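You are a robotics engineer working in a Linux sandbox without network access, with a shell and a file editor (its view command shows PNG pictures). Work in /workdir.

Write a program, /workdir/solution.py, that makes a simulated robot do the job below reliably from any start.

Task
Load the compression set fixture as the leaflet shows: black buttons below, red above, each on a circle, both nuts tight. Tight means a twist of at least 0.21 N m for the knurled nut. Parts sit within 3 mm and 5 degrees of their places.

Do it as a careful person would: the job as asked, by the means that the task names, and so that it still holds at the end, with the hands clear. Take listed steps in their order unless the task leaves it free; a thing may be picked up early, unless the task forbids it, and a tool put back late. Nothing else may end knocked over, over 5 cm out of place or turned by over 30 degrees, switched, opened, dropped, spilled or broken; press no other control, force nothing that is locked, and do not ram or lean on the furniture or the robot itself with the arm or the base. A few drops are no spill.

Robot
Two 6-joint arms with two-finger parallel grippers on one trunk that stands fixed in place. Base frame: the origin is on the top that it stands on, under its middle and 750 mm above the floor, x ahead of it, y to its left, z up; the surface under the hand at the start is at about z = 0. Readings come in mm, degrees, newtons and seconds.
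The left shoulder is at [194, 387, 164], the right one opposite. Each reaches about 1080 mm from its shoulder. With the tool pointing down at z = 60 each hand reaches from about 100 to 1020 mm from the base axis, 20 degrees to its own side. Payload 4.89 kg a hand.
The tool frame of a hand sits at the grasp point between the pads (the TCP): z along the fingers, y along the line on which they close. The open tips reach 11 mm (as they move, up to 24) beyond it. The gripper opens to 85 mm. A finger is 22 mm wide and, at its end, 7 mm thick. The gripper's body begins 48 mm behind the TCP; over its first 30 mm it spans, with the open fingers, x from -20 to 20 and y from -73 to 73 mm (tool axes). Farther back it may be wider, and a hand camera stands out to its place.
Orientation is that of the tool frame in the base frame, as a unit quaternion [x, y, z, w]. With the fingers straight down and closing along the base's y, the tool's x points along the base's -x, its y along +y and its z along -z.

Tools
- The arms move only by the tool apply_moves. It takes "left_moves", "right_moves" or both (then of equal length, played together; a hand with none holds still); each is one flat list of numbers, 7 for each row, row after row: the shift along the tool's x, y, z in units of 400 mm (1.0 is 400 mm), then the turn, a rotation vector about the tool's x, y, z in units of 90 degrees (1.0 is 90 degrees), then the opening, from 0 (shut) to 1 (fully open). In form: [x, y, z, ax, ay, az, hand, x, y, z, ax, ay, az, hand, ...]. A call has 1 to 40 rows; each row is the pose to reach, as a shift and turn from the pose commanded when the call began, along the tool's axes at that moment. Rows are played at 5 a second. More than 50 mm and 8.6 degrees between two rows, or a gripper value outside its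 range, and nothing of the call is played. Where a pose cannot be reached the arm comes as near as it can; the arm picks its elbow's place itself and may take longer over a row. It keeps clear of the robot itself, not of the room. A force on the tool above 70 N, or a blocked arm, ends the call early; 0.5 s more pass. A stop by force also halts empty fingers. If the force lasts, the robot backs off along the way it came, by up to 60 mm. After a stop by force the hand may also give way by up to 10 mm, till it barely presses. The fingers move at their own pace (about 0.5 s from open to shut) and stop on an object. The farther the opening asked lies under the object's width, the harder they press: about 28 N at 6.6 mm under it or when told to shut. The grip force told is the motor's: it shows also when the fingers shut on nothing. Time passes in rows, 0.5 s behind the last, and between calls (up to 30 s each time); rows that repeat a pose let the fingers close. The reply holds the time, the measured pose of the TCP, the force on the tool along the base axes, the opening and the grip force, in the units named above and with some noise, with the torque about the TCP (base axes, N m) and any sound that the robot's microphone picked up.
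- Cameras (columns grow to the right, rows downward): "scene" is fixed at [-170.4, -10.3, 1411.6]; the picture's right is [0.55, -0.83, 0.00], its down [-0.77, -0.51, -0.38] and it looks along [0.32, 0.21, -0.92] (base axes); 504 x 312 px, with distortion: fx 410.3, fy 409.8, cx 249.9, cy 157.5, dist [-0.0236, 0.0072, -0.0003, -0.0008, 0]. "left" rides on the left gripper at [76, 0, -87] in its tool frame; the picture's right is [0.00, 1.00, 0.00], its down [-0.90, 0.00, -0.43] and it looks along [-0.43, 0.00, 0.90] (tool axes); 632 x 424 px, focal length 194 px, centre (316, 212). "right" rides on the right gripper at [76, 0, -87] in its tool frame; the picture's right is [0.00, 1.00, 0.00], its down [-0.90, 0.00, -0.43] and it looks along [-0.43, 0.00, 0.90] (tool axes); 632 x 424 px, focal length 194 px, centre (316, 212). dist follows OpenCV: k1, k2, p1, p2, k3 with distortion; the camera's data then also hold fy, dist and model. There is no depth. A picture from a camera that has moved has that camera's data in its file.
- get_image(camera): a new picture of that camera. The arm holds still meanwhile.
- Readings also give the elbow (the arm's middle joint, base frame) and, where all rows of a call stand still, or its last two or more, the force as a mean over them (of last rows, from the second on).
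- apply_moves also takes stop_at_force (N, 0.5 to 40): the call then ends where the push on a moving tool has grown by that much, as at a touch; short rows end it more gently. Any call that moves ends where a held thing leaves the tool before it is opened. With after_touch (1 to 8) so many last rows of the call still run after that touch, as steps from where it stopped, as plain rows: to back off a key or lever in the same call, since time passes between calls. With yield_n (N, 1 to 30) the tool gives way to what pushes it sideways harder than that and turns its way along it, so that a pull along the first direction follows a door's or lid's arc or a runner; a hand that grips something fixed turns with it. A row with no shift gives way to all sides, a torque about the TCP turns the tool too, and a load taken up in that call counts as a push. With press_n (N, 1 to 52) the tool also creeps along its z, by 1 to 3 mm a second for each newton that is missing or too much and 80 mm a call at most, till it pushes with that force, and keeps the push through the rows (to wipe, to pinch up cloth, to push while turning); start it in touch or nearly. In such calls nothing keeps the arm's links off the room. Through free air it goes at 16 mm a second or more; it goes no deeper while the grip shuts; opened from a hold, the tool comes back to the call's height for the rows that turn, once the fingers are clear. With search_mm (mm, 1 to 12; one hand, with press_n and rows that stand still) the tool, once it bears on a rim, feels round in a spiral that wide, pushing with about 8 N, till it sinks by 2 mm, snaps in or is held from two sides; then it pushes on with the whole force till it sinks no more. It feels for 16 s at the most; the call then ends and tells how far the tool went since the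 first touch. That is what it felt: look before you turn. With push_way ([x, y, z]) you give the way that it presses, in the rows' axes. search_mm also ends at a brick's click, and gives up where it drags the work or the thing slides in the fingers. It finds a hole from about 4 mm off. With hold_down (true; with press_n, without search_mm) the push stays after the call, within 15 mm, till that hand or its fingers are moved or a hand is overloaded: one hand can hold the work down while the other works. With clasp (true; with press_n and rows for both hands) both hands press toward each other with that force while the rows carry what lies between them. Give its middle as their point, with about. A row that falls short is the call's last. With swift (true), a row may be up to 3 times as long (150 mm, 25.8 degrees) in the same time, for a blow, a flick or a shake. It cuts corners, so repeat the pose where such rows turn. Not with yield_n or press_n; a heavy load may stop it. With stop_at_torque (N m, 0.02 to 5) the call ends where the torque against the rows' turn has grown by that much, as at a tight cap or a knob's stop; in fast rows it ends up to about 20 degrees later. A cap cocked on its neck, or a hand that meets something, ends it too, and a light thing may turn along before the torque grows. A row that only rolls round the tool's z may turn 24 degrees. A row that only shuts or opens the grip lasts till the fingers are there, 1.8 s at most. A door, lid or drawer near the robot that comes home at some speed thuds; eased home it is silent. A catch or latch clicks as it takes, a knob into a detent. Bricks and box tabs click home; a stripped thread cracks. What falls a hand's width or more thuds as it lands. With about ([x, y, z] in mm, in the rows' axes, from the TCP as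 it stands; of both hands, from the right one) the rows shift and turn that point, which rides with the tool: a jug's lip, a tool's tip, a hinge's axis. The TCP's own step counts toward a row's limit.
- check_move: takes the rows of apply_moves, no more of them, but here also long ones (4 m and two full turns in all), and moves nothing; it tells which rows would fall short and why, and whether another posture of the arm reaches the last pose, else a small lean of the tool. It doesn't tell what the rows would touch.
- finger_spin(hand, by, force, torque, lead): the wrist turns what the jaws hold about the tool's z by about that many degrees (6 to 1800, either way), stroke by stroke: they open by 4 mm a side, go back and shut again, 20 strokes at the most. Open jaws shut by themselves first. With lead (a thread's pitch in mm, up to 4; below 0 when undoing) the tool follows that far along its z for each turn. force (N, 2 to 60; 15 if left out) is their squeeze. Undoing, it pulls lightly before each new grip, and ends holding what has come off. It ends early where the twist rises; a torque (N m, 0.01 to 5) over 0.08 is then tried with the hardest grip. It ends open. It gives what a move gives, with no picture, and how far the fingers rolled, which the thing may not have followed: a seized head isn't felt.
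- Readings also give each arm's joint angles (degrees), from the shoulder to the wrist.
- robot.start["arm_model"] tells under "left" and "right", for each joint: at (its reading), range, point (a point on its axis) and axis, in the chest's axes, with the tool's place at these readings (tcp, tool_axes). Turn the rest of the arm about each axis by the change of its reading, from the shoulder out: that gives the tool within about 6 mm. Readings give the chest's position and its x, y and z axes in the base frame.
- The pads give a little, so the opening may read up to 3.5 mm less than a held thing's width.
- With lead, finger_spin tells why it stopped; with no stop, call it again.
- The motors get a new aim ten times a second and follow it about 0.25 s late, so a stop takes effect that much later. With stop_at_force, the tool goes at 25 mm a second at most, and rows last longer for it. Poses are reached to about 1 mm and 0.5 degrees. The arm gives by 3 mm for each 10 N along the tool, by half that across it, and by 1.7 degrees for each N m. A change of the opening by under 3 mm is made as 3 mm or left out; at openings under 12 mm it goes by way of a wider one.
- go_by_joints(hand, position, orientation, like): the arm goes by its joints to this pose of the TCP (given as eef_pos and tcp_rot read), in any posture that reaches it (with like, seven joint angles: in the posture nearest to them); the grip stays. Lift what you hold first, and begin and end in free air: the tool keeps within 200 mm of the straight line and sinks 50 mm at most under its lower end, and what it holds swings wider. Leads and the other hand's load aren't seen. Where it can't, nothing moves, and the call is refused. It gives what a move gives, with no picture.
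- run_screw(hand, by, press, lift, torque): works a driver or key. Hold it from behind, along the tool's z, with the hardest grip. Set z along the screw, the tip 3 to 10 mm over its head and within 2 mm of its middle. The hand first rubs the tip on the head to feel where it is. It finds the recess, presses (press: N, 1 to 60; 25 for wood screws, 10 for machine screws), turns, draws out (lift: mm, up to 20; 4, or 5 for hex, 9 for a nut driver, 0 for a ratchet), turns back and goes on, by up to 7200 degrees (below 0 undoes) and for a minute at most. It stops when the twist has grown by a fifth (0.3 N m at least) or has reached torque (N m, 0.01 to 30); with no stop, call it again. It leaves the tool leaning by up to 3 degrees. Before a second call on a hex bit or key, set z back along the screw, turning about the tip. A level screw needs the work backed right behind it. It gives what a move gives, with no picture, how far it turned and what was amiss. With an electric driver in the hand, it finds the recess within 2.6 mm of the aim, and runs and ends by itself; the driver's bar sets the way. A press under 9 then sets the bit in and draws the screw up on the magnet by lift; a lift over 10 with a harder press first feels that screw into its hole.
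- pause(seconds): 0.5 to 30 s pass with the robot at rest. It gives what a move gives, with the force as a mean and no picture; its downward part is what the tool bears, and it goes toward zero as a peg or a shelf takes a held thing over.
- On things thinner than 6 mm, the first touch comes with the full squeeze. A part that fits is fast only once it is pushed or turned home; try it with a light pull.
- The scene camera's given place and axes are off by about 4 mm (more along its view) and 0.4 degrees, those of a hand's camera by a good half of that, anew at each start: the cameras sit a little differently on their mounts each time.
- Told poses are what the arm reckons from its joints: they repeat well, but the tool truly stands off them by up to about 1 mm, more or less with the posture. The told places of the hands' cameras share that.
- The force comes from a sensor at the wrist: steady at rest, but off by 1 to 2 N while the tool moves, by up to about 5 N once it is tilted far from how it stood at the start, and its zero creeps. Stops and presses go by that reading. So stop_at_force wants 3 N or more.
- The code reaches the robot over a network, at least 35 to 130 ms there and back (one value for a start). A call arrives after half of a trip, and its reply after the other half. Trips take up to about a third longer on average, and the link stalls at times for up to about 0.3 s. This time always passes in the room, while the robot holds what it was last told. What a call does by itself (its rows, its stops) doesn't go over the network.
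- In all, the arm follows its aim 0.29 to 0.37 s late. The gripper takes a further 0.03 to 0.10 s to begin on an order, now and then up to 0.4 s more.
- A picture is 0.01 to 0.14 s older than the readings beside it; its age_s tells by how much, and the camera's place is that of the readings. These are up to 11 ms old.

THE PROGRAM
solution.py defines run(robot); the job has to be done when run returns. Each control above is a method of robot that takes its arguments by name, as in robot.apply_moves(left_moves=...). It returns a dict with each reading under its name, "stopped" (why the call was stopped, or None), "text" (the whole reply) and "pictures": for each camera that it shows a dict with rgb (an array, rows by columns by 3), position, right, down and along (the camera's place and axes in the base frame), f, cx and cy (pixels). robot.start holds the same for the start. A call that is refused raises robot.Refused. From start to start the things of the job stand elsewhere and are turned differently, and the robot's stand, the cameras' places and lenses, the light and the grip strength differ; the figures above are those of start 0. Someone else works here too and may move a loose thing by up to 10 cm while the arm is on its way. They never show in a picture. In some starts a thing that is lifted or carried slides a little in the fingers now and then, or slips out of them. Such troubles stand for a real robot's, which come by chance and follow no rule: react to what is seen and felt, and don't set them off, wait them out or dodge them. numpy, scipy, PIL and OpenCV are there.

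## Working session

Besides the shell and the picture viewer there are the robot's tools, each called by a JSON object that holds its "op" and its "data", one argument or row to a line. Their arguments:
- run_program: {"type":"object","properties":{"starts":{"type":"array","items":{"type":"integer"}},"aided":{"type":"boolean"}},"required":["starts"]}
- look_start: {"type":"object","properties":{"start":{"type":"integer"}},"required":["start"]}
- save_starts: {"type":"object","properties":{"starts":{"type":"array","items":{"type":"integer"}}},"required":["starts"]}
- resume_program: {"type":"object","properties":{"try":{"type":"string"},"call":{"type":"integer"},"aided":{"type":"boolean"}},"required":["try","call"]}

Start 0 reads:
time: 0.0
left_eef_pos: [282.1, 761.4, 304.2]
left_tcp_rot: [0.0, 1.0, 0.0, 0.0]
left_contact_force: [0.0, 0.0, 0.0]
left_ft_torque: [0.0, 0.0, 0.0]
left_opening: 85.2
left_grip_force: 0.1
left_joint angles: [-76.2, -14.5, 0.0, 108.8, 94.3, 90.0, -76.2]
left_elbow: [40.9, 314.9, 576.0]
right_eef_pos: [470.9, 59.3, 279.0]
right_tcp_rot: [0.0, 1.0, 0.0, 0.0]
right_contact_force: [0.0, 0.0, 0.0]
right_ft_torque: [0.0, 0.0, 0.0]
right_opening: 85.2
right_grip_force: 0.0
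right_joint angles: [37.1, 17.5, 0.0, 79.6, 97.1, 90.0, 37.1]
right_elbow: [158.1, -337.1, 569.1]
chest position: [-0.0, -0.1, 164.0]
chest axes: [[1.0, 0.0, 0.0], [0.0, 1.0, 0.0], [0.0, 0.0, 1.0]]
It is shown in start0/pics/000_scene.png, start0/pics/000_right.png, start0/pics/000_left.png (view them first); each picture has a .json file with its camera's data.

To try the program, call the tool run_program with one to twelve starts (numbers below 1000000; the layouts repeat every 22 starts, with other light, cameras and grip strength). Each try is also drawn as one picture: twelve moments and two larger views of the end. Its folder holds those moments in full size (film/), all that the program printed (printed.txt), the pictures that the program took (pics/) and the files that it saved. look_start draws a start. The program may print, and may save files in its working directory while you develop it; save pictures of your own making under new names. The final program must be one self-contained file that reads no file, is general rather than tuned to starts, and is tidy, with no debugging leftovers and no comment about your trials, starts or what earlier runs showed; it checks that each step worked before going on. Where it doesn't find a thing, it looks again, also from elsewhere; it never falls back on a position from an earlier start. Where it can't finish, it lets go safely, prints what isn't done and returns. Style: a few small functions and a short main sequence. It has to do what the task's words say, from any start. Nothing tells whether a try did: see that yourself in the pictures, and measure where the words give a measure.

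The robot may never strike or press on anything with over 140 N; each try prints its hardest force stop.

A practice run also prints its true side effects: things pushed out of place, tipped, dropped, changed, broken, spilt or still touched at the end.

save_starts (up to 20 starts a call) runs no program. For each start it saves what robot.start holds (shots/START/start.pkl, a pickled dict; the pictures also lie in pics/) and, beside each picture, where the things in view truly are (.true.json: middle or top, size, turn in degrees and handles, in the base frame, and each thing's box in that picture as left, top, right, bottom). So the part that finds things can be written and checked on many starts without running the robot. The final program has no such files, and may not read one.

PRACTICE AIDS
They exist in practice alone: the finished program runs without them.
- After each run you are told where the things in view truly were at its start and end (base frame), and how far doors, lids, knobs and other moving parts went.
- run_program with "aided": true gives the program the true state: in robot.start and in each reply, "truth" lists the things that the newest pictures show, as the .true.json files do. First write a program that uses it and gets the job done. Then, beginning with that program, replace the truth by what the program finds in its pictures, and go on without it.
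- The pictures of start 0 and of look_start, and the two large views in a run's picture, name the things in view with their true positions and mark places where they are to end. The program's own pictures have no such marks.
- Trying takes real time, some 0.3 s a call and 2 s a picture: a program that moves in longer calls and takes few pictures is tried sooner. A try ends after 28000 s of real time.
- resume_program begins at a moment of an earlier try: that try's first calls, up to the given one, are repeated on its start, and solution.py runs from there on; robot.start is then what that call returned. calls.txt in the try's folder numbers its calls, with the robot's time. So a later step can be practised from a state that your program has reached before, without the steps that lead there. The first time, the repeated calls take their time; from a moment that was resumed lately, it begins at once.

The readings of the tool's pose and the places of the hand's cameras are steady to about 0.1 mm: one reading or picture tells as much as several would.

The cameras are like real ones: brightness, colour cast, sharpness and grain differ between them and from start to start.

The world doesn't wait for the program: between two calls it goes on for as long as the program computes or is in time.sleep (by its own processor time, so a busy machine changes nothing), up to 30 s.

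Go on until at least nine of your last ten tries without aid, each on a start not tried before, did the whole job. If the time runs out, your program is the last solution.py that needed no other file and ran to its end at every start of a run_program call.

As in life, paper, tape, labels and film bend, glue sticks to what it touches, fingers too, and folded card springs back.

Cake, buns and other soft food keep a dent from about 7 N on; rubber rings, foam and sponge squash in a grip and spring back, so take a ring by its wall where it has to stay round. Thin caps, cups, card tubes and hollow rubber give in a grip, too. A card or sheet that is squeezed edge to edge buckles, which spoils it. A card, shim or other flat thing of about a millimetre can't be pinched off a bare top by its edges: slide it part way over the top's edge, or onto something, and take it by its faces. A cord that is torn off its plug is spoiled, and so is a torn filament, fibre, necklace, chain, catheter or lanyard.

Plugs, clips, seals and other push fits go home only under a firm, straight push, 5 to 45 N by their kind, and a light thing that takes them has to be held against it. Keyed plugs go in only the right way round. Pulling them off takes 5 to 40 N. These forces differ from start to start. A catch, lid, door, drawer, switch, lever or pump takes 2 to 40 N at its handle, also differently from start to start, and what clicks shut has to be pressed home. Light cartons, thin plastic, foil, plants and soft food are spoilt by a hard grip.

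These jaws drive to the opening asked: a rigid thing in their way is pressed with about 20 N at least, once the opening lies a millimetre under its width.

```bash
cd /workdir; ls -laR . | head -50; cat start0/pics/*.json
```

```text
.:
total 16
drwxr-xr-x  4 agent agent 4096 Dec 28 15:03 .
drwxr-xr-x 22 root  root  4096 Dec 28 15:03 ..
drwxr-xr-x  2 agent agent 4096 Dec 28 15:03 pics
drwxr-xr-x  3 agent agent 4096 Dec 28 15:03 start0

./pics:
total 8
drwxr-xr-x 2 agent agent 4096 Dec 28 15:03 .
drwxr-xr-x 4 agent agent 4096 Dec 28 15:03 ..

./start0:
total 12
drwxr-xr-x 3 agent agent 4096 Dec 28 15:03 .
drwxr-xr-x 4 agent agent 4096 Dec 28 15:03 ..
drwxr-xr-x 2 agent agent 4096 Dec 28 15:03 pics

./start0/pics:
total 1096
drwxr-xr-x 2 agent agent   4096 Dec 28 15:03 .
drwxr-xr-x 3 agent agent   4096 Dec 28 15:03 ..
-rw-r--r-- 1 agent agent    191 Jan  1  1970 000_left.json
-rw-r--r-- 1 agent agent 359436 Jan  1  1970 000_left.png
-rw-r--r-- 1 agent agent    192 Jan  1  1970 000_right.json
-rw-r--r-- 1 agent agent 454277 Jan  1  1970 000_right.png
-rw-r--r-- 1 agent agent    275 Jan  1  1970 000_scene.json
-rw-r--r-- 1 agent agent 283834 Jan  1  1970 000_scene.png
{"position": [206.5, 760.4, 390.0], "right": [0.0002, 1.0, 0.0018], "down": [0.9032, -0.001, 0.4293], "along": [0.4293, 0.0015, -0.9032], "f": 193.9, "cx": 316.0, "cy": 212.0, "age_s": 0.088}{"position": [395.6, 59.8, 366.6], "right": [-0.0001, 1.0, 0.0019], "down": [0.9032, -0.0007, 0.4293], "along": [0.4293, 0.0017, -0.9032], "f": 193.9, "cx": 316.0, "cy": 212.0, "age_s": 0.089}{"position": [-170.4, -10.3, 1411.6], "right": [0.5542, -0.8324, 0.0], "down": [-0.769, -0.512, -0.3828], "along": [0.3187, 0.2122, -0.9238], "f": 410.3, "cx": 249.9, "cy": 157.5, "fy": 409.8, "dist": [-0.0236, 0.0072, -0.0003, -0.0008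, 0], "model": "radial", "age_s": 0.091}
```

View /workdir/start0/pics/000_scene.png

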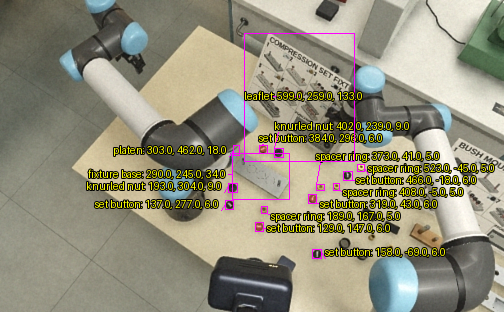

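View /workdir/start0/pics/000_right.png

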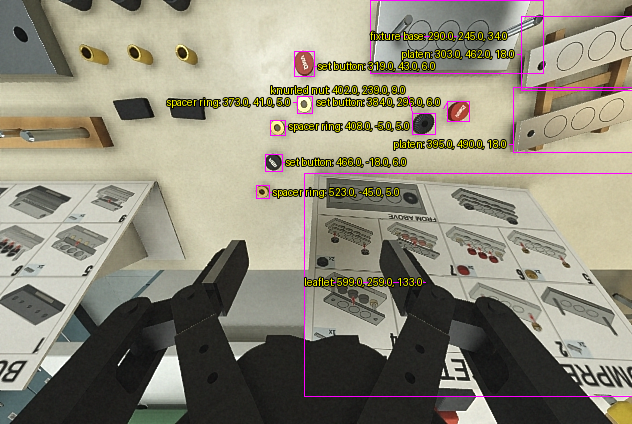

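View /workdir/start0/pics/000_left.png

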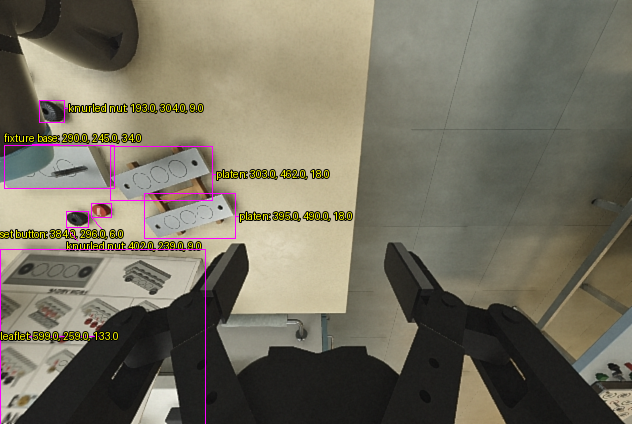

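{"op": "save_starts", "data": {
  "starts": [0,1,2,3,4,5,6,7,8,9,10,11]
}}

```text
shots/0: start.pkl, pics/000_scene.true.json, pics/000_right.true.json, pics/000_left.true.json
shots/1: start.pkl, pics/000_scene.true.json, pics/000_right.true.json, pics/000_left.true.json
shots/2: start.pkl, pics/000_scene.true.json, pics/000_right.true.json, pics/000_left.true.json
shots/3: start.pkl, pics/000_scene.true.json, pics/000_right.true.json, pics/000_left.true.json
shots/4: start.pkl, pics/000_scene.true.json, pics/000_right.true.json, pics/000_left.true.json
shots/5: start.pkl, pics/000_scene.true.json, pics/000_right.true.json, pics/000_left.true.json
shots/6: start.pkl, pics/000_scene.true.json, pics/000_right.true.json, pics/000_left.true.json
shots/7: start.pkl, pics/000_scene.true.json, pics/000_right.true.json, pics/000_left.true.json
shots/8: start.pkl, pics/000_scene.true.json, pics/000_right.true.json, pics/000_left.true.json
shots/9: start.pkl, pics/000_scene.true.json, pics/000_right.true.json, pics/000_left.true.json
shots/10: start.pkl, pics/000_scene.true.json, pics/000_right.true.json, pics/000_left.true.json
shots/11: start.pkl, pics/000_scene.true.json, pics/000_right.true.json, pics/000_left.true.json
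```

```bash
cd /workdir; ls -R shots | head -40; cat shots/0/pics/*scene*.true.json; nproc; free -g; python3 -V; python3 -c "import cv2,scipy,numpy;print(cv2.__version__,scipy.__version__,numpy.__version__)"; pip list 2>/dev/null
```

```text
shots:
0
1
10
11
2
3
4
5
6
7
8
9

shots/0:
pics
start.pkl

shots/0/pics:
000_left.json
000_left.png
000_left.true.json
000_right.json
000_right.png
000_right.true.json
000_scene.json
000_scene.png
000_scene.true.json

shots/1:
pics
start.pkl

shots/1/pics:
000_left.json
000_left.png
000_left.true.json
000_right.json
000_right.png
000_right.true.json
{"time_s": 0.0, "things": [{"name": "fixture base", "centre": [290.0, 245.0, 34.0], "size": [200.0, 80.0, 68.0], "yaw": -90.0, "tilt": 0, "foot_top_z": [0.0, 68.0], "box": [232, 153, 289, 199]}, {"name": "set button", "centre": [137.0, 277.0, 6.0], "size": [29.0, 29.0, 12.0], "yaw": 77.0, "tilt": 0, "foot_top_z": [0.0, 13.0], "box": [225, 200, 233, 209]}, {"name": "set button", "centre": [466.0, -18.0, 6.0], "size": [29.0, 29.0, 12.0], "yaw": -141.0, "tilt": 0, "foot_top_z": [0.0, 13.0], "box": [343, 171, 352, 180]}, {"name": "set button", "centre": [158.0, -69.0, 6.0], "size": [29.0, 29.0, 12.0], "yaw": 26.0, "tilt": 0, "foot_top_z": [0.0, 13.0], "box": [312, 249, 321, 258]}, {"name": "spacer ring", "centre": [408.0, -5.0, 5.0], "size": [24.0, 24.0, 9.0], "yaw": -12.0, "tilt": 0, "foot_top_z": [0.0, 9.0], "box": [333, 183, 339, 190]}, {"name": "spacer ring", "centre": [523.0, -45.0, 5.0], "size": [24.0, 24.0, 9.0], "yaw": -114.0, "tilt": 0, "foot_top_z": [0.0, 9.0], "box": [357, 164, 364, 171]}, {"name": "platen", "centre": [303.0, 462.0, 18.0], "size": [188.0, 50.0, 8.0], "yaw": -73.0, "tilt": 0, "foot_top_z": [14.0, 22.0], "box": [233, 145, 239, 155]}, {"name": "set button", "centre":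 [384.0, 296.0, 6.0], "size": [29.0, 29.0, 12.0], "yaw": 155.0, "tilt": 0, "foot_top_z": [0.0, 13.0], "box": [259, 145, 267, 153]}, {"name": "set button", "centre": [129.0, 147.0, 6.0], "size": [29.0, 29.0, 12.0], "yaw": 118.0, "tilt": 0, "foot_top_z": [0.0, 13.0], "box": [255, 222, 263, 231]}, {"name": "set button", "centre": [319.0, 43.0, 6.0], "size": [29.0, 29.0, 12.0], "yaw": 23.0, "tilt": 0, "foot_top_z": [0.0, 13.0], "box": [308, 194, 316, 203]}, {"name": "spacer ring", "centre": [189.0, 167.0, 5.0], "size": [24.0, 24.0, 9.0], "yaw": 136.0, "tilt": 0, "foot_top_z": [0.0, 9.0], "box": [261, 206, 267, 213]}, {"name": "spacer ring", "centre": [373.0, 41.0, 5.0], "size": [24.0, 24.0, 9.0], "yaw": -45.0, "tilt": 0, "foot_top_z": [0.0, 9.0], "box": [316, 184, 324, 190]}, {"name": "platen", "centre": [395.0, 490.0, 18.0], "size": [188.0, 50.0, 8.0], "yaw": -73.0, "tilt": 0, "foot_top_z": [14.0, 22.0]}, {"name": "knurled nut", "centre": [193.0, 304.0, 9.0], "size": [32.0, 32.0, 18.0], "yaw": -124.0, "tilt": 0, "foot_top_z": [0.0, 18.0], "box": [228, 183, 237, 192]}, {"name": "knurled nut", "centre": [402.0, 239.0, 9.0], "size": [32.0, 32.0, 18.0], "yaw": 7.0, "tilt": 0, "foot_top_z": [0.0, 18.0], "box": [274, 148, 283, 157]}, {"name": "leaflet", "centre": [599.0, 259.0, 133.0], "size": [420.0, 193.0, 265.0], "yaw": -94.0, "tilt": 0, "foot_top_z": [0.0, 265.0], "box": [244, 33, 354, 161]}]}2
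               total        used        free      shared  buff/cache   available
Mem:               3           0           3           0           0           3
Swap:              0           0           0
Python 3.13.15
4.12.0 1.16.1 2.3.5
```

{"op": "save_starts", "data": {
  "starts": [12,13,14,15,16,17,18,19,20,21]
}}

```text
shots/12: start.pkl, pics/000_scene.true.json, pics/000_right.true.json, pics/000_left.true.json
shots/13: start.pkl, pics/000_scene.true.json, pics/000_right.true.json, pics/000_left.true.json
shots/14: start.pkl, pics/000_scene.true.json, pics/000_right.true.json, pics/000_left.true.json
shots/15: start.pkl, pics/000_scene.true.json, pics/000_right.true.json, pics/000_left.true.json
shots/16: start.pkl, pics/000_scene.true.json, pics/000_right.true.json, pics/000_left.true.json
shots/17: start.pkl, pics/000_scene.true.json, pics/000_right.true.json, pics/000_left.true.json
shots/18: start.pkl, pics/000_scene.true.json, pics/000_right.true.json, pics/000_left.true.json
shots/19: start.pkl, pics/000_scene.true.json, pics/000_right.true.json, pics/000_left.true.json
shots/20: start.pkl, pics/000_scene.true.json, pics/000_right.true.json, pics/000_left.true.json
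shots/21: start.pkl, pics/000_scene.true.json, pics/000_right.true.json, pics/000_left.true.json
```

```bash
cd /workdir; cat > lay.py <<'E'
import json,pickle,glob,sys
for s in range(22):
    d=pickle.load(open(f'shots/{s}/start.pkl','rb'))
    print('==',s,d['left_eef_pos'],d['right_eef_pos'],d['left_tcp_rot'],d['right_tcp_rot'], d['chest position'])
    seen={}
    for c in ['scene','left','right']:
        for t in json.load(open(f'shots/{s}/pics/000_{c}.true.json'))['things']:
            seen[(t['name'],tuple(t['centre']))]=t
    by={}
    for (n,c),t in seen.items(): by.setdefault(n,[]).append(t)
    for n,l in sorted(by.items()):
        print('  ',n,l[0]['size'],[(*[int(x) for x in t['centre']],int(t['yaw'])) if n in('platen','fixture base','leaflet') else tuple(int(x) for x in t['centre'][:2]) for t in l])
E
python3 lay.py; python3 -c "
import pickle
d=pickle.load(open('shots/0/start.pkl','rb'))
for k,v in d.items():
    if k!='pictures': print(k,v)
for k,v in d['pictures'].items(): print(k,{a:(b if a!='rgb' else b.shape) for a,b in v.items()})
"
```

```text
== 0 [282.1, 761.4, 304.2] [470.9, 59.3, 279.0] [0.0, 1.0, 0.0, 0.0] [0.0, 1.0, 0.0, 0.0] [-0.0, -0.1, 164.0]
   fixture base [200.0, 80.0, 68.0] [(290, 245, 34, -90)]
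   knurled nut [32.0, 32.0, 18.0] [(193, 304), (402, 239)]
   leaflet [420.0, 193.0, 265.0] [(599, 259, 133, -94)]
   platen [188.0, 50.0, 8.0] [(303, 462, 18, -73), (395, 490, 18, -73)]
   set button [29.0, 29.0, 12.0] [(137, 277), (466, -18), (158, -69), (384, 296), (129, 147), (319, 43)]
   spacer ring [24.0, 24.0, 9.0] [(408, -5), (523, -45), (189, 167), (373, 41)]
== 1 [285.7, 762.9, 309.4] [468.9, 72.4, 276.0] [0.0, 1.0, 0.0, 0.0] [0.0, 1.0, 0.0, 0.0] [0.1, -0.0, 164.0]
   fixture base [200.0, 80.0, 68.0] [(211, 367, 34, -71)]
   knurled nut [32.0, 32.0, 18.0] [(399, 403), (434, 515)]
   platen [188.0, 50.0, 8.0] [(214, 606, 18, -86), (310, 613, 18, -86)]
   rubber charge [52.0, 29.0, 12.0] [(380, -52)]
   set button [29.0, 29.0, 12.0] [(216, 87), (556, 132), (335, 73), (331, 374), (114, 220), (401, 116)]
   spacer ring [24.0, 24.0, 9.0] [(456, 346), (450, 415), (223, 219), (384, 177)]
== 2 [461.5, 476.2, 283.3] [386.1, 47.0, 295.3] [0.0, 1.0, 0.0, 0.0] [0.001, 1.0, 0.001, 0.001] [0.1, 0.0, 164.1]
   fixture base [200.0, 80.0, 68.0] [(290, 245, 34, -90)]
   knurled nut [32.0, 32.0, 18.0] [(198, 394), (418, 67)]
   plate rest [112.0, 170.0, 14.0] [(378, 498)]
   platen [188.0, 50.0, 8.0] [(331, 509, 18, -104), (424, 487, 18, -104)]
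   set button [29.0, 29.0, 12.0] [(341, -44), (521, 16), (461, -47), (263, 80), (151, 71), (178, 254)]
   spacer ring [24.0, 24.0, 9.0] [(195, 133), (422, 239), (364, 333), (445, 170)]
== 3 [207.3, 914.5, 319.4] [561.4, 1.5, 308.4] [-0.001, 1.0, 0.001, -0.001] [0.0, 1.0, 0.0, 0.001] [0.0, 0.1, 163.9]
   fixture base [200.0, 80.0, 68.0] [(290, 345, 34, -90)]
   knurled nut [32.0, 32.0, 18.0] [(135, 528), (203, 261)]
   platen [188.0, 50.0, 8.0] [(319, 605, 18, -69), (409, 639, 18, -69)]
   rubber charge [52.0, 29.0, 12.0] [(380, -52)]
   set button [29.0, 29.0, 12.0] [(86, 2), (190, 344), (283, 43), (442, 404), (177, 446), (193, 198)]
   spacer ring [24.0, 24.0, 9.0] [(447, 70), (245, 108), (327, 207), (413, 343)]
== 4 [415.0, 431.2, 252.0] [470.8, 59.1, 280.9] [0.0, 1.0, 0.0, 0.0] [0.0, 1.0, 0.0, 0.0] [-0.0, -0.0, 164.3]
   fixture base [200.0, 80.0, 68.0] [(290, 345, 34, -90)]
   knurled nut [32.0, 32.0, 18.0] [(375, 209), (494, 67)]
   leaflet [420.0, 193.0, 265.0] [(544, 462, 133, -91)]
   platen [188.0, 50.0, 8.0] [(189, 631, 18, -95), (285, 623, 18, -95)]
   rubber charge [52.0, 29.0, 12.0] [(380, -52)]
   set button [29.0, 29.0, 12.0] [(110, 179), (295, 123), (384, 155), (284, 492), (140, 11)]
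   spacer ring [24.0, 24.0, 9.0] [(362, 538), (352, 76), (400, 298), (286, 183)]
== 5 [292.6, 768.7, 249.5] [387.4, 31.9, 344.6] [0.0, 1.0, 0.0, -0.001] [0.001, 1.0, -0.001, -0.001] [-0.2, 0.0, 164.0]
   fixture base [200.0, 80.0, 68.0] [(332, 337, 34, -91)]
   knurled nut [32.0, 32.0, 18.0] [(395, 508), (211, 167)]
   plate rest [112.0, 170.0, 14.0] [(279, 621)]
   platen [188.0, 50.0, 8.0] [(231, 620, 18, -90), (327, 621, 18, -90)]
   set button [29.0, 29.0, 12.0] [(190, 309), (437, 78), (166, 113), (254, 298), (253, 370), (152, 4)]
   spacer ring [24.0, 24.0, 9.0] [(423, 307), (192, 363), (407, 425), (259, 227)]
== 6 [479.8, 531.9, 297.1] [467.3, 83.0, 299.2] [0.0, 1.0, 0.0, 0.001] [0.0, 1.0, 0.0, 0.0] [-0.0, 0.0, 164.0]
   fixture base [200.0, 80.0, 68.0] [(309, 326, 34, 145)]
   knurled nut [32.0, 32.0, 18.0] [(412, 97), (452, 514)]
   leaflet [420.0, 193.0, 265.0] [(594, 385, 133, -89)]
   platen [188.0, 50.0, 8.0] [(217, 638, 18, -102), (311, 618, 18, -102)]
   set button [29.0, 29.0, 12.0] [(416, 45), (153, 227), (194, 94), (515, 131), (15, 262), (338, 173)]
   spacer ring [24.0, 24.0, 9.0] [(459, 454), (452, 272), (260, 160), (226, 48)]
== 7 [300.2, 772.8, 289.7] [384.2, 57.8, 348.5] [0.0, 1.0, 0.0, 0.0] [0.0, 1.0, 0.0, 0.001] [-0.1, 0.1, 164.0]
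   fixture base [200.0, 80.0, 68.0] [(306, 402, 34, 25)]
   knurled nut [32.0, 32.0, 18.0] [(421, 528), (266, 241)]
   plate rest [112.0, 170.0, 14.0] [(302, 633)]
   platen [188.0, 50.0, 8.0] [(254, 638, 18, -96), (350, 628, 18, -96)]
   set button [29.0, 29.0, 12.0] [(579, 130), (199, 105), (341, 135), (396, 54), (148, 361), (291, 30)]
   spacer ring [24.0, 24.0, 9.0] [(575, 56), (356, 205), (448, 51), (200, 49)]
== 8 [471.9, 625.8, 310.8] [465.8, 90.6, 341.2] [0.0, 1.0, 0.0, 0.0] [0.0, 1.0, 0.0, -0.001] [-0.1, 0.2, 164.1]
   fixture base [200.0, 80.0, 68.0] [(138, 194, 34, 13)]
   knurled nut [32.0, 32.0, 18.0] [(410, 419), (348, 143)]
   leaflet [420.0, 193.0, 265.0] [(611, 267, 133, -90)]
   platen [188.0, 50.0, 8.0] [(205, 420, 18, -82), (300, 433, 18, -82)]
   set button [29.0, 29.0, 12.0] [(448, 186), (235, 65), (114, 88), (311, 61), (583, 12), (224, -41)]
   spacer ring [24.0, 24.0, 9.0] [(425, 261), (147, 31), (451, 9), (353, 240)]
== 9 [436.4, 478.3, 276.5] [474.0, 13.2, 277.9] [0.0, 1.0, 0.0, 0.0] [0.0, 1.0, 0.0, 0.0] [0.0, -0.1, 164.0]
   fixture base [200.0, 80.0, 68.0] [(295, 198, 34, -87)]
   knurled nut [32.0, 32.0, 18.0] [(148, 314), (448, 215)]
   leaflet [420.0, 193.0, 265.0] [(603, 359, 133, -92)]
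   platen [188.0, 50.0, 8.0] [(281, 461, 18, -60), (364, 509, 18, -60)]
   set button [29.0, 29.0, 12.0] [(408, 283), (568, -37), (88, 135), (169, 138), (183, 11), (353, 43)]
   spacer ring [24.0, 24.0, 9.0] [(369, -64), (208, 248), (447, 63), (316, -15)]
== 10 [288.1, 765.3, 254.9] [383.9, 62.8, 299.8] [0.001, 1.0, 0.001, -0.001] [0.002, 1.0, 0.002, 0.001] [-0.1, -0.0, 163.9]
   fixture base [200.0, 80.0, 68.0] [(290, 245, 34, -90)]
   inner tube [19.0, 19.0, 24.0] [(310, -129)]
   knurled nut [32.0, 32.0, 18.0] [(393, 31), (86, 88)]
   platen [188.0, 50.0, 8.0] [(319, 480, 18, -57), (400, 532, 18, -57)]
   set button [29.0, 29.0, 12.0] [(408, 182), (183, 179), (511, -15), (207, 396), (259, -13), (168, 110)]
   spacer ring [24.0, 24.0, 9.0] [(198, 294), (185, 230), (453, 243), (314, 46)]
== 11 [340.7, 498.7, 296.9] [383.8, 62.3, 314.1] [0.0, 1.0, 0.0, -0.001] [0.0, 1.0, 0.001, 0.001] [0.1, -0.1, 164.1]
   fixture base [200.0, 80.0, 68.0] [(250, 276, 34, -169)]
   knurled nut [32.0, 32.0, 18.0] [(273, 439), (460, 228)]
   plate rest [112.0, 170.0, 14.0] [(300, 616)]
   platen [188.0, 50.0, 8.0] [(253, 604, 18, -76), (346, 628, 18, -76)]
   set button [29.0, 29.0, 12.0] [(235, 381), (368, 179), (256, 63), (476, 73), (405, 100), (311, 141)]
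   spacer ring [24.0, 24.0, 9.0] [(392, 405), (394, 265), (627, 207), (303, 365)]
== 12 [306.6, 779.1, 267.5] [467.1, 83.3, 323.8] [0.0, 1.0, 0.0, 0.0] [0.0, 1.0, 0.0, 0.0] [-0.1, 0.0, 163.9]
   fixture base [200.0, 80.0, 68.0] [(150, 72, 34, 88)]
   knurled nut [32.0, 32.0, 18.0] [(126, 228), (308, 373)]
   leaflet [420.0, 193.0, 265.0] [(597, 286, 133, -90)]
   platen [188.0, 50.0, 8.0] [(262, 559, 18, -123), (343, 507, 18, -123)]
   set button [29.0, 29.0, 12.0] [(230, -57), (426, 8), (316, 43), (189, 355), (264, 201), (324, 182)]
   spacer ring [24.0, 24.0, 9.0] [(232, 273), (303, 282), (365, 126), (389, 56)]
== 13 [299.8, 773.2, 248.2] [474.6, 3.1, 248.2] [-0.001, 1.0, -0.001, 0.0] [0.0, 1.0, 0.0, 0.0] [0.1, -0.0, 164.1]
   fixture base [200.0, 80.0, 68.0] [(295, 373, 34, 105)]
   knurled nut [32.0, 32.0, 18.0] [(422, 609), (405, 381)]
   platen [188.0, 50.0, 8.0] [(221, 625, 18, -92), (317, 622, 18, -92)]
   rubber charge [52.0, 29.0, 12.0] [(380, -52)]
   set button [29.0, 29.0, 12.0] [(314, 203), (194, 230), (159, 313), (275, 38), (444, 316), (413, 231)]
   spacer ring [24.0, 24.0, 9.0] [(327, 124), (515, 2), (111, 126), (367, 63)]
== 14 [409.9, 434.3, 245.4] [472.8, 41.5, 248.7] [0.001, 1.0, 0.0, 0.0] [0.0, 1.0, 0.0, 0.001] [0.1, -0.1, 164.0]
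   fixture base [200.0, 80.0, 68.0] [(290, 345, 34, -90)]
   knurled nut [32.0, 32.0, 18.0] [(550, 154), (278, 184)]
   leaflet [420.0, 193.0, 265.0] [(551, 472, 133, -90)]
   platen [188.0, 50.0, 8.0] [(279, 638, 18, -126), (356, 581, 18, -126)]
   set button [29.0, 29.0, 12.0] [(67, 275), (405, 108), (394, 228), (399, 394), (364, 164), (414, 19)]
   spacer ring [24.0, 24.0, 9.0] [(213, 74), (44, 106), (184, 322), (505, 37)]
== 15 [442.2, 674.5, 244.5] [471.1, 57.8, 266.1] [0.0, 1.0, 0.0, 0.0] [0.0, 1.0, 0.0, 0.0] [0.1, 0.0, 164.0]
   fixture base [200.0, 80.0, 68.0] [(240, 206, 34, 96)]
   knurled nut [32.0, 32.0, 18.0] [(404, 371), (439, 500)]
   plate rest [112.0, 170.0, 14.0] [(287, 589)]
   platen [188.0, 50.0, 8.0] [(244, 610, 18, -116), (330, 568, 18, -116)]
   set button [29.0, 29.0, 12.0] [(128, -68), (327, 178), (382, 115), (107, 295), (357, 260), (347, 40)]
   spacer ring [24.0, 24.0, 9.0] [(291, 58), (544, 66), (377, 173), (455, 186)]
== 16 [471.7, 539.5, 314.0] [560.6, 5.2, 308.6] [0.0, 1.0, 0.0, 0.0] [0.0, 1.0, 0.0, 0.0] [-0.0, -0.0, 164.0]
   fixture base [200.0, 80.0, 68.0] [(290, 245, 34, -90)]
   knurled nut [32.0, 32.0, 18.0] [(224, 21), (539, -24)]
   leaflet [420.0, 193.0, 265.0] [(595, 263, 133, -90)]
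   plate rest [112.0, 170.0, 14.0] [(353, 518)]
   platen [188.0, 50.0, 8.0] [(306, 508, 18, -78), (399, 528, 18, -78)]
   set button [29.0, 29.0, 12.0] [(441, 150), (452, 48), (169, -34), (402, 257), (310, 72), (151, 199)]
   spacer ring [24.0, 24.0, 9.0] [(219, 79), (416, 373), (99, -50)]
== 17 [333.8, 498.0, 301.6] [473.8, 25.4, 273.6] [0.0, 1.0, 0.0, 0.0] [0.0, 1.0, 0.0, 0.0] [-0.0, 0.1, 164.0]
   fixture base [200.0, 80.0, 68.0] [(311, 358, 34, -96)]
   knurled nut [32.0, 32.0, 18.0] [(435, 367), (199, 442)]
   platen [188.0, 50.0, 8.0] [(253, 647, 18, -124), (333, 593, 18, -124)]
   rubber charge [52.0, 29.0, 12.0] [(380, -52)]
   set button [29.0, 29.0, 12.0] [(214, 283), (475, 84), (255, 204), (318, 29), (535, 36), (240, 140)]
   spacer ring [24.0, 24.0, 9.0] [(458, 206), (446, 467), (83, 90), (292, 109)]
== 18 [152.3, 794.3, 277.5] [474.4, 11.9, 276.7] [0.0, 1.0, 0.0, 0.0] [0.0, 1.0, 0.001, 0.0] [0.0, 0.0, 164.0]
   fixture base [200.0, 80.0, 68.0] [(290, 345, 34, -90)]
   knurled nut [32.0, 32.0, 18.0] [(172, 310), (215, 167)]
   platen [188.0, 50.0, 8.0] [(273, 567, 18, -93), (368, 562, 18, -93)]
   rubber charge [52.0, 29.0, 12.0] [(380, -52)]
   set button [29.0, 29.0, 12.0] [(321, 183), (523, 57), (283, 128), (385, 91), (175, 84), (441, 6)]
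   spacer ring [24.0, 24.0, 9.0] [(216, 440), (104, 187), (179, 391), (375, 143)]
== 19 [304.8, 777.2, 331.8] [470.9, 56.5, 269.2] [0.0, 1.0, 0.0, 0.0] [0.0, 1.0, 0.0, 0.0] [0.1, 0.1, 164.1]
   fixture base [200.0, 80.0, 68.0] [(290, 345, 34, -90)]
   knurled nut [32.0, 32.0, 18.0] [(316, 177), (409, 425)]
   platen [188.0, 50.0, 8.0] [(291, 643, 18, -109), (382, 612, 18, -109)]
   rubber charge [52.0, 29.0, 12.0] [(380, -52)]
   set button [29.0, 29.0, 12.0] [(125, 320), (370, 262), (135, 196), (299, 61), (388, 138), (348, 87)]
   spacer ring [24.0, 24.0, 9.0] [(467, 350), (522, 12), (162, 371), (128, 98)]
== 20 [158.9, 799.9, 306.3] [384.8, 55.0, 312.7] [0.0, 1.0, 0.0, 0.0] [0.0, 1.0, 0.0, 0.001] [-0.1, -0.2, 164.0]
   fixture base [200.0, 80.0, 68.0] [(290, 345, 34, -90)]
   inner tube [19.0, 19.0, 24.0] [(310, -29)]
   knurled nut [32.0, 32.0, 18.0] [(162, 352), (439, 614)]
   platen [188.0, 50.0, 8.0] [(262, 568, 18, -74), (354, 594, 18, -74)]
   set button [29.0, 29.0, 12.0] [(196, 64), (374, 219), (453, 237), (384, 444), (187, 267), (123, 145)]
   spacer ring [24.0, 24.0, 9.0] [(120, 300), (184, 408), (471, 323), (321, 79)]
== 21 [307.5, 779.7, 336.3] [474.2, 16.5, 285.4] [0.001, 1.0, 0.0, 0.0] [0.0, 1.0, 0.001, 0.001] [-0.2, -0.1, 164.1]
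   fixture base [200.0, 80.0, 68.0] [(290, 245, 34, -90)]
   knurled nut [32.0, 32.0, 18.0] [(265, 41), (191, 448)]
   leaflet [420.0, 193.0, 265.0] [(612, 197, 133, -90)]
   platen [188.0, 50.0, 8.0] [(332, 507, 18, -91), (428, 506, 18, -91)]
   set button [29.0, 29.0, 12.0] [(180, 77), (160, 313), (349, 85), (400, 238), (372, 311), (303, -52)]
   spacer ring [24.0, 24.0, 9.0] [(468, 287), (270, 112), (271, 408), (419, 136)]
stopped None
text time: 0.0
left_eef_pos: [282.1, 761.4, 304.2]
left_tcp_rot: [0.0, 1.0, 0.0, 0.0]
left_contact_force: [0.0, 0.0, 0.0]
left_ft_torque: [0.0, 0.0, 0.0]
left_opening: 85.2
left_grip_force: 0.1
left_joint angles: [-76.2, -14.5, 0.0, 108.8, 94.3, 90.0, -76.2]
left_elbow: [40.9, 314.9, 576.0]
right_eef_pos: [470.9, 59.3, 279.0]
right_tcp_rot: [0.0, 1.0, 0.0, 0.0]
right_contact_force: [0.0, 0.0, 0.0]
right_ft_torque: [0.0, 0.0, 0.0]
right_opening: 85.2
right_grip_force: 0.0
right_joint angles: [37.1, 17.5, 0.0, 79.6, 97.1, 90.0, 37.1]
right_elbow: [158.1, -337.1, 569.1]
chest position: [-0.0, -0.1, 164.0]
chest axes: [[1.0, 0.0, 0.0], [0.0, 1.0, 0.0], [0.0, 0.0, 1.0]]
time 0.0
left_eef_pos [282.1, 761.4, 304.2]
left_tcp_rot [0.0, 1.0, 0.0, 0.0]
left_contact_force [0.0, 0.0, 0.0]
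left_ft_torque [0.0, 0.0, 0.0]
left_opening 85.2
left_grip_force 0.1
left_joint angles [-76.2, -14.5, 0.0, 108.8, 94.3, 90.0, -76.2]
left_elbow [40.9, 314.9, 576.0]
right_eef_pos [470.9, 59.3, 279.0]
right_tcp_rot [0.0, 1.0, 0.0, 0.0]
right_contact_force [0.0, 0.0, 0.0]
right_ft_torque [0.0, 0.0, 0.0]
right_opening 85.2
right_grip_force 0.0
right_joint angles [37.1, 17.5, 0.0, 79.6, 97.1, 90.0, 37.1]
right_elbow [158.1, -337.1, 569.1]
chest position [-0.0, -0.1, 164.0]
chest axes [[1.0, 0.0, 0.0], [0.0, 1.0, 0.0], [0.0, 0.0, 1.0]]
arm_model {'left': {'at': [-76.16, -14.49, 0.0, 108.77, 94.3, 89.99, -76.17], 'range': [[-170.0, 170.0], [-95.0, 112.0], [0.0, 0.0], [2.0, 164.0], [-66.0, 273.0], [-170.0, 170.0], [-175.0, 175.0]], 'point': [[60.0, 420.0, 0.0], [194.0, 387.0, 0.0], [194.0, 387.0, 0.0], [41.4, 315.1, 411.5], [134.9, 694.6, 382.3], [258.2, 664.3, 382.3], [282.1, 761.4, 282.3]], 'axis': [[0.0, 0.0, -1.0], [-0.971, 0.2392, 0.0], [0.0, 0.0, 0.0], [-0.971, 0.2392, 0.0], [0.971, -0.2392, 0.0], [0.2392, 0.971, 0.0004], [-0.0002, -0.0003, 1.0]], 'slides': [False, False, False, False, False, False, False], 'tcp': [282.1, 761.4, 140.3], 'tool_axes': [[-1.0, 0.0002, -0.0002], [0.0002, 1.0, 0.0003], [0.0002, 0.0003, -1.0]]}, 'right': {'at': [37.13, 17.51, 0.0, 79.57, 97.07, 89.99, 37.14], 'range': [[-170.0, 170.0], [-95.0, 112.0], [0.0, 0.0], [2.0, 164.0], [-66.0, 273.0], [-170.0, 170.0], [-175.0, 175.0]], 'point': [[60.0, -420.0, 0.0], [-23.3, -310.0, 0.0], [-23.3, -310.0, 0.0], [157.7, -337.2, 405.4], [467.8, -102.4, 357.0], [391.1, -1.2, 357.0], [470.8, 59.2, 257.0]], 'axis': [[0.0, 0.0, 1.0], [-0.6037, 0.7972, 0.0], [0.0, 0.0, 0.0], [-0.6037, 0.7972, 0.0], [0.6037, -0.7972, 0.0], [-0.7972, -0.6037, 0.0001], [-0.0002, 0.0001, -1.0]], 'slides': [False, False, False, False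, False, False, False], 'tcp': [470.8, 59.2, 115.0], 'tool_axes': [[-1.0, 0.0001, 0.0002], [0.0001, 1.0, 0.0001], [-0.0002, 0.0001, -1.0]]}}
scene {'position': array([-170.4,  -10.3, 1411.6]), 'right': array([ 0.5542, -0.8324,  0.    ]), 'down': array([-0.769 , -0.512 , -0.3828]), 'along': array([ 0.3187,  0.2122, -0.9238]), 'f': 410.3, 'cx': 249.9, 'cy': 157.5, 'fy': 409.8, 'dist': array([-0.0236,  0.0072, -0.0003, -0.0008,  0.    ]), 'model': 'radial', 'age_s': 0.091, 'rgb': (312, 504, 3)}
right {'position': array([395.6,  59.8, 366.6]), 'right': array([-1.0e-04,  1.0e+00,  1.9e-03]), 'down': array([ 9.032e-01, -7.000e-04,  4.293e-01]), 'along': array([ 0.4293,  0.0017, -0.9032]), 'f': 193.9, 'cx': 316.0, 'cy': 212.0, 'age_s': 0.089, 'rgb': (424, 632, 3)}
left {'position': array([206.5, 760.4, 390. ]), 'right': array([2.0e-04, 1.0e+00, 1.8e-03]), 'down': array([ 0.9032, -0.001 ,  0.4293]), 'along': array([ 0.4293,  0.0015, -0.9032]), 'f': 193.9, 'cx': 316.0, 'cy': 212.0, 'age_s': 0.088, 'rgb': (424, 632, 3)}
```

```bash
cd /workdir; mkdir -p v; python3 -c "
import cv2,numpy as np
ims=[cv2.imread(f'shots/{s}/pics/000_scene.png') for s in range(22)]
for k in range(2):
    l=ims[k*12:k*12+12]
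    while len(l)<12:l.append(l[0]*0)
    cv2.imwrite(f'v/sc{k}.png',np.vstack([np.hstack(l[i*3:i*3+3]) for i in range(4)]))
"
```

```text
(no output)
```

View /workdir/v/sc0.png

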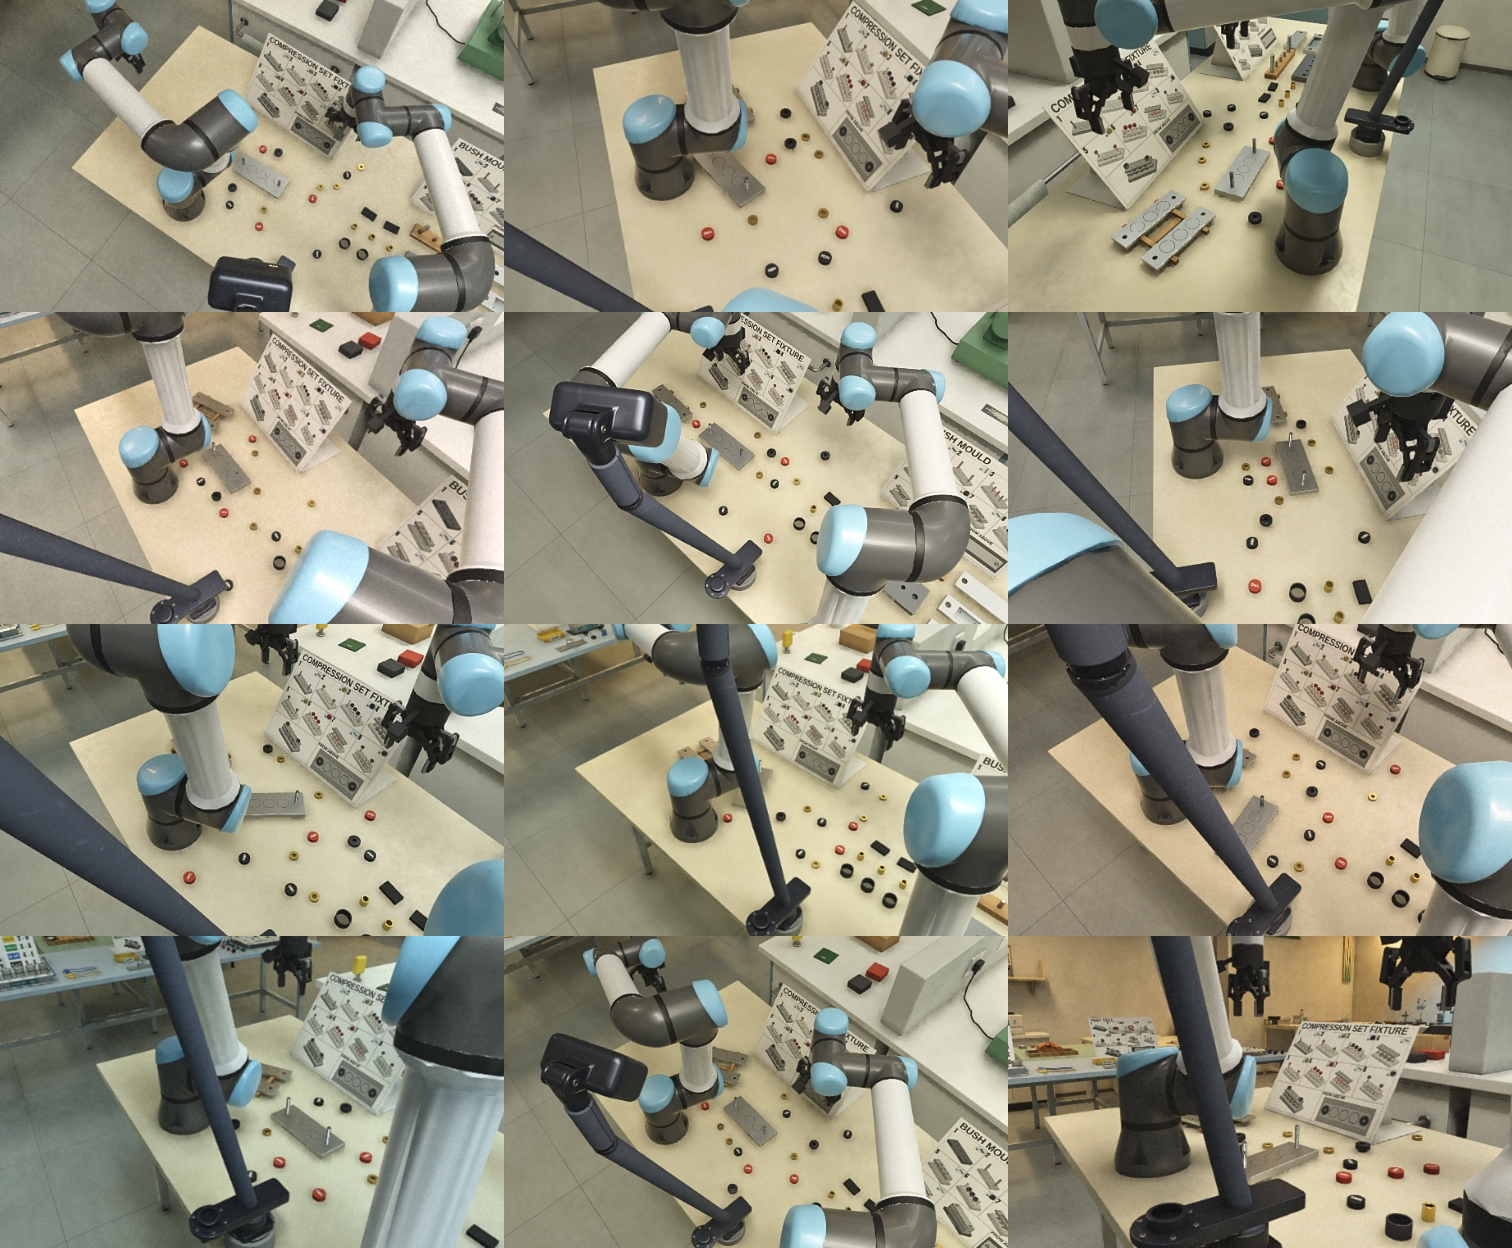

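```bash
cd /workdir; cat > lib0.py <<'E'
import numpy as np, pickle
from scipy.spatial.transform import Rotation as Rot
DOWN=np.diag([-1.,1,-1])
def rz(a): return Rot.from_euler('z',a,degrees=True).as_matrix()
def ry(a): return Rot.from_euler('y',a,degrees=True).as_matrix()
def rx(a): return Rot.from_euler('x',a,degrees=True).as_matrix()
class Bot:
    def __init__(s,robot):
        s.r=robot; s.last=dict(robot.start); s.grip={'left':1.,'right':1.}; s.n=0
    def pose(s,h):
        return np.array(s.last[h+'_eef_pos'],float),Rot.from_quat(s.last[h+'_tcp_rot']).as_matrix()
    def rows(s,h,p,R=None,step=45,g=None,hold=0):
        p0,R0=s.pose(h)
        if R is None:R=R0
        d=R0.T@(np.array(p,float)-p0); v=Rot.from_matrix(R0.T@R).as_rotvec(degrees=True)
        n=int(max(1,np.ceil(np.linalg.norm(d)/step),np.ceil(np.linalg.norm(v)/8)))
        if g is not None:s.grip[h]=g/85
        return [float(x) for k in list(range(1,n+1))+[n]*hold for x in [*(d*k/n/400),*(v*k/n/90),s.grip[h]]]
    def move(s,h,p,R=None,step=45,g=None,hold=0,**kw):
        o=s.r.apply_moves(**{h+'_moves':s.rows(h,p,R,step,g,hold)},**kw); s.last.update(o)
        print('move',h,np.round(p,1),'->',o[h+'_eef_pos'],o['stopped'],o[h+'_contact_force'],o[h+'_opening'],o[h+'_grip_force'],o[h+'_joint angles'],list(o['pictures']))
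        return o
    def pic(s,c):
        o=s.r.get_image(camera=c); s.n+=1
        pickle.dump(o,open(f'p{s.n:03d}.pkl','wb')); return o
E
cat lib0.py - > solution.py <<'E'
def run(robot):
    b=Bot(robot)
    print(robot.start['truth'])
    R=ry(-55)@DOWN
    o=b.move('right',[430,160,260],R); print(o['text']); print(o.keys())
    o=b.pic('right'); print(o['text']); print(o.keys())
    for y,x,z in [(160,520,240),(260,520,240),(360,520,240),(360,470,160),(260,470,160),(160,470,160)]:
        b.move('right',[x,y,z],R); b.pic('right')
    b.move('right',[330,245,150],DOWN); b.pic('right')
    b.move('right',[330,245,100],DOWN); b.pic('right')
    b.move('right',[400,20,60],DOWN); b.pic('right')
    b.move('right',[250,-100,200],DOWN); o=b.pic('right'); print(o['truth'])
    o=robot.check_move(right_moves=b.rows('right',[135,528,10],DOWN)); print(o)
E
```

```text
(no output)
```

{"op": "run_program", "data": {
  "starts": [0],
  "aided": true
}}

```text
start 0: the program ran to its end; ended at 18 s after 23 calls; force stops 0; side effects: none; picture: runs/003_start0/film.png
truly, at the start (base frame, mm): fixture base middle [290.0, 245.0, 34.0], turned -90.0 degrees; set button middle [137.0, 277.0, 6.0], turned 77.0 degrees; set button middle [466.0, -18.0, 6.0], turned -141.0 degrees; set button middle [158.0, -69.0, 6.0], turned 26.0 degrees; spacer ring middle [408.0, -5.0, 5.0], turned -12.0 degrees; spacer ring middle [523.0, -45.0, 5.0], turned -114.0 degrees; platen middle [303.0, 462.0, 18.0], turned -73.0 degrees; set button middle [384.0, 296.0, 6.0], turned 155.0 degrees; set button middle [129.0, 147.0, 6.0], turned 118.0 degrees; set button middle [319.0, 43.0, 6.0], turned 23.0 degrees; spacer ring middle [189.0, 167.0, 5.0], turned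 136.0 degrees; spacer ring middle [373.0, 41.0, 5.0], turned -45.0 degrees; platen middle [395.0, 490.0, 18.0], turned -73.0 degrees; knurled nut middle [193.0, 304.0, 9.0], turned -124.0 degrees; knurled nut middle [402.0, 239.0, 9.0], turned 7.0 degrees; leaflet middle [599.0, 259.0, 133.0], turned -94.0 degrees
truly, at the end (base frame, mm): fixture base middle [290.0, 245.0, 34.0], turned -90.0 degrees; set button middle [137.0, 277.0, 6.0], turned 77.0 degrees; set button middle [466.0, -18.0, 6.0], turned -141.0 degrees; set button middle [158.0, -69.0, 6.0], turned 26.0 degrees; spacer ring middle [408.0, -5.0, 5.0], turned -12.0 degrees; spacer ring middle [523.0, -45.0, 5.0], turned -114.0 degrees; platen middle [303.0, 462.0, 18.0], turned -73.0 degrees; set button middle [384.0, 296.0, 6.0], turned 155.0 degrees; set button middle [129.0, 147.0, 6.0], turned 118.0 degrees; set button middle [319.0, 43.0, 6.0], turned 23.0 degrees; spacer ring middle [189.0, 167.0, 5.0], turned 136.0 degrees; spacer ring middle [373.0, 41.0, 5.0], turned -45.0 degrees; platen middle [395.0, 490.0, 18.0], turned -73.0 degrees; knurled nut middle [193.0, 304.0, 9.0], turned -124.0 degrees; knurled nut middle [402.0, 239.0, 9.0], turned 7.0 degrees; outer shell middle [240.0, -129.0, 12.0], turned -90.0 degrees
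 8: the arm would meet the other arm; short by 15.0 mm and 0.0 degrees; no clear posture reaches the last pose from here)', 'right hand would fall short': 'row 8, 9, 10, 11, 12, 13, 14, 15 (row 8: the arm would meet the other arm; short by 15.0 mm and 0.0 degrees; no clear posture reaches the last pose from here)', 'truth': [{'name': 'fixture base', 'centre': [290.0, 245.0, 34.0], 'size': [200.0, 80.0, 68.0], 'yaw': -90.0, 'tilt': 0, 'foot_top_z': [0.0, 68.0]}, {'name': 'set button', 'centre': [137.0, 277.0, 6.0], 'size': [29.0, 29.0, 12.0], 'yaw': 77.0, 'tilt': 0, 'foot_top_z': [0.0, 13.0]}, {'name': 'set button', 'centre': [466.0, -18.0, 6.0], 'size': [29.0, 29.0, 12.0], 'yaw': -141.0, 'tilt': 0, 'foot_top_z': [0.0, 13.0]}, {'name': 'set button', 'centre': [158.0, -69.0, 6.0], 'size': [29.0, 29.0, 12.0], 'yaw': 26.0, 'tilt': 0, 'foot_top_z': [0.0, 13.0]}, {'name': 'spacer ring', 'centre': [408.0, -5.0, 5.0], 'size': [24.0, 24.0, 9.0], 'yaw': -12.0, 'tilt': 0, 'foot_top_z': [0.0, 9.0]}, {'name': 'spacer ring', 'centre': [523.0, -45.0, 5.0], 'size': [24.0, 24.0, 9.0], 'yaw': -114.0, 'tilt': 0, 'foot_top_z': [0.0, 9.0]}, {'name': 'platen', 'centre': [303.0, 462.0, 18.0], 'size': [188.0, 50.0, 8.0], 'yaw': -73.0, 'tilt': 0, 'foot_top_z': [14.0, 22.0]}, {'name': 'set button', 'centre': [384.0, 296.0, 6.0], 'size': [29.0, 29.0, 12.0], 'yaw': 155.0, 'tilt': 0, 'foot_top_z': [0.0, 13.0]}, {'name': 'set button', 'centre': [129.0, 147.0, 6.0], 'size': [29.0, 29.0, 12.0], 'yaw': 118.0, 'tilt': 0, 'foot_top_z': [0.0, 13.0]}, {'name': 'set button', 'centre': [319.0, 43.0, 6.0], 'size': [29.0, 29.0, 12.0], 'yaw': 23.0, 'tilt': 0, 'foot_top_z': [0.0, 13.0]}, {'name': 'spacer ring', 'centre': [189.0, 167.0, 5.0], 'size': [24.0, 24.0, 9.0], 'yaw': 136.0, 'tilt': 0, 'foot_top_z': [0.0,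 9.0]}, {'name': 'spacer ring', 'centre': [373.0, 41.0, 5.0], 'size': [24.0, 24.0, 9.0], 'yaw': -45.0, 'tilt': 0, 'foot_top_z': [0.0, 9.0]}, {'name': 'platen', 'centre': [395.0, 490.0, 18.0], 'size': [188.0, 50.0, 8.0], 'yaw': -73.0, 'tilt': 0, 'foot_top_z': [14.0, 22.0]}, {'name': 'knurled nut', 'centre': [193.0, 304.0, 9.0], 'size': [32.0, 32.0, 18.0], 'yaw': -124.0, 'tilt': 0, 'foot_top_z': [0.0, 18.0]}, {'name': 'knurled nut', 'centre': [402.0, 239.0, 9.0], 'size': [32.0, 32.0, 18.0], 'yaw': 7.0, 'tilt': 0, 'foot_top_z': [0.0, 18.0]}, {'name': 'outer shell', 'centre': [240.0, -129.0, 12.0], 'size': [36.0, 36.0, 24.0], 'yaw': -90.0, 'tilt': 0, 'foot_top_z': [0.0, 24.0]}], 'pictures': {}}
```

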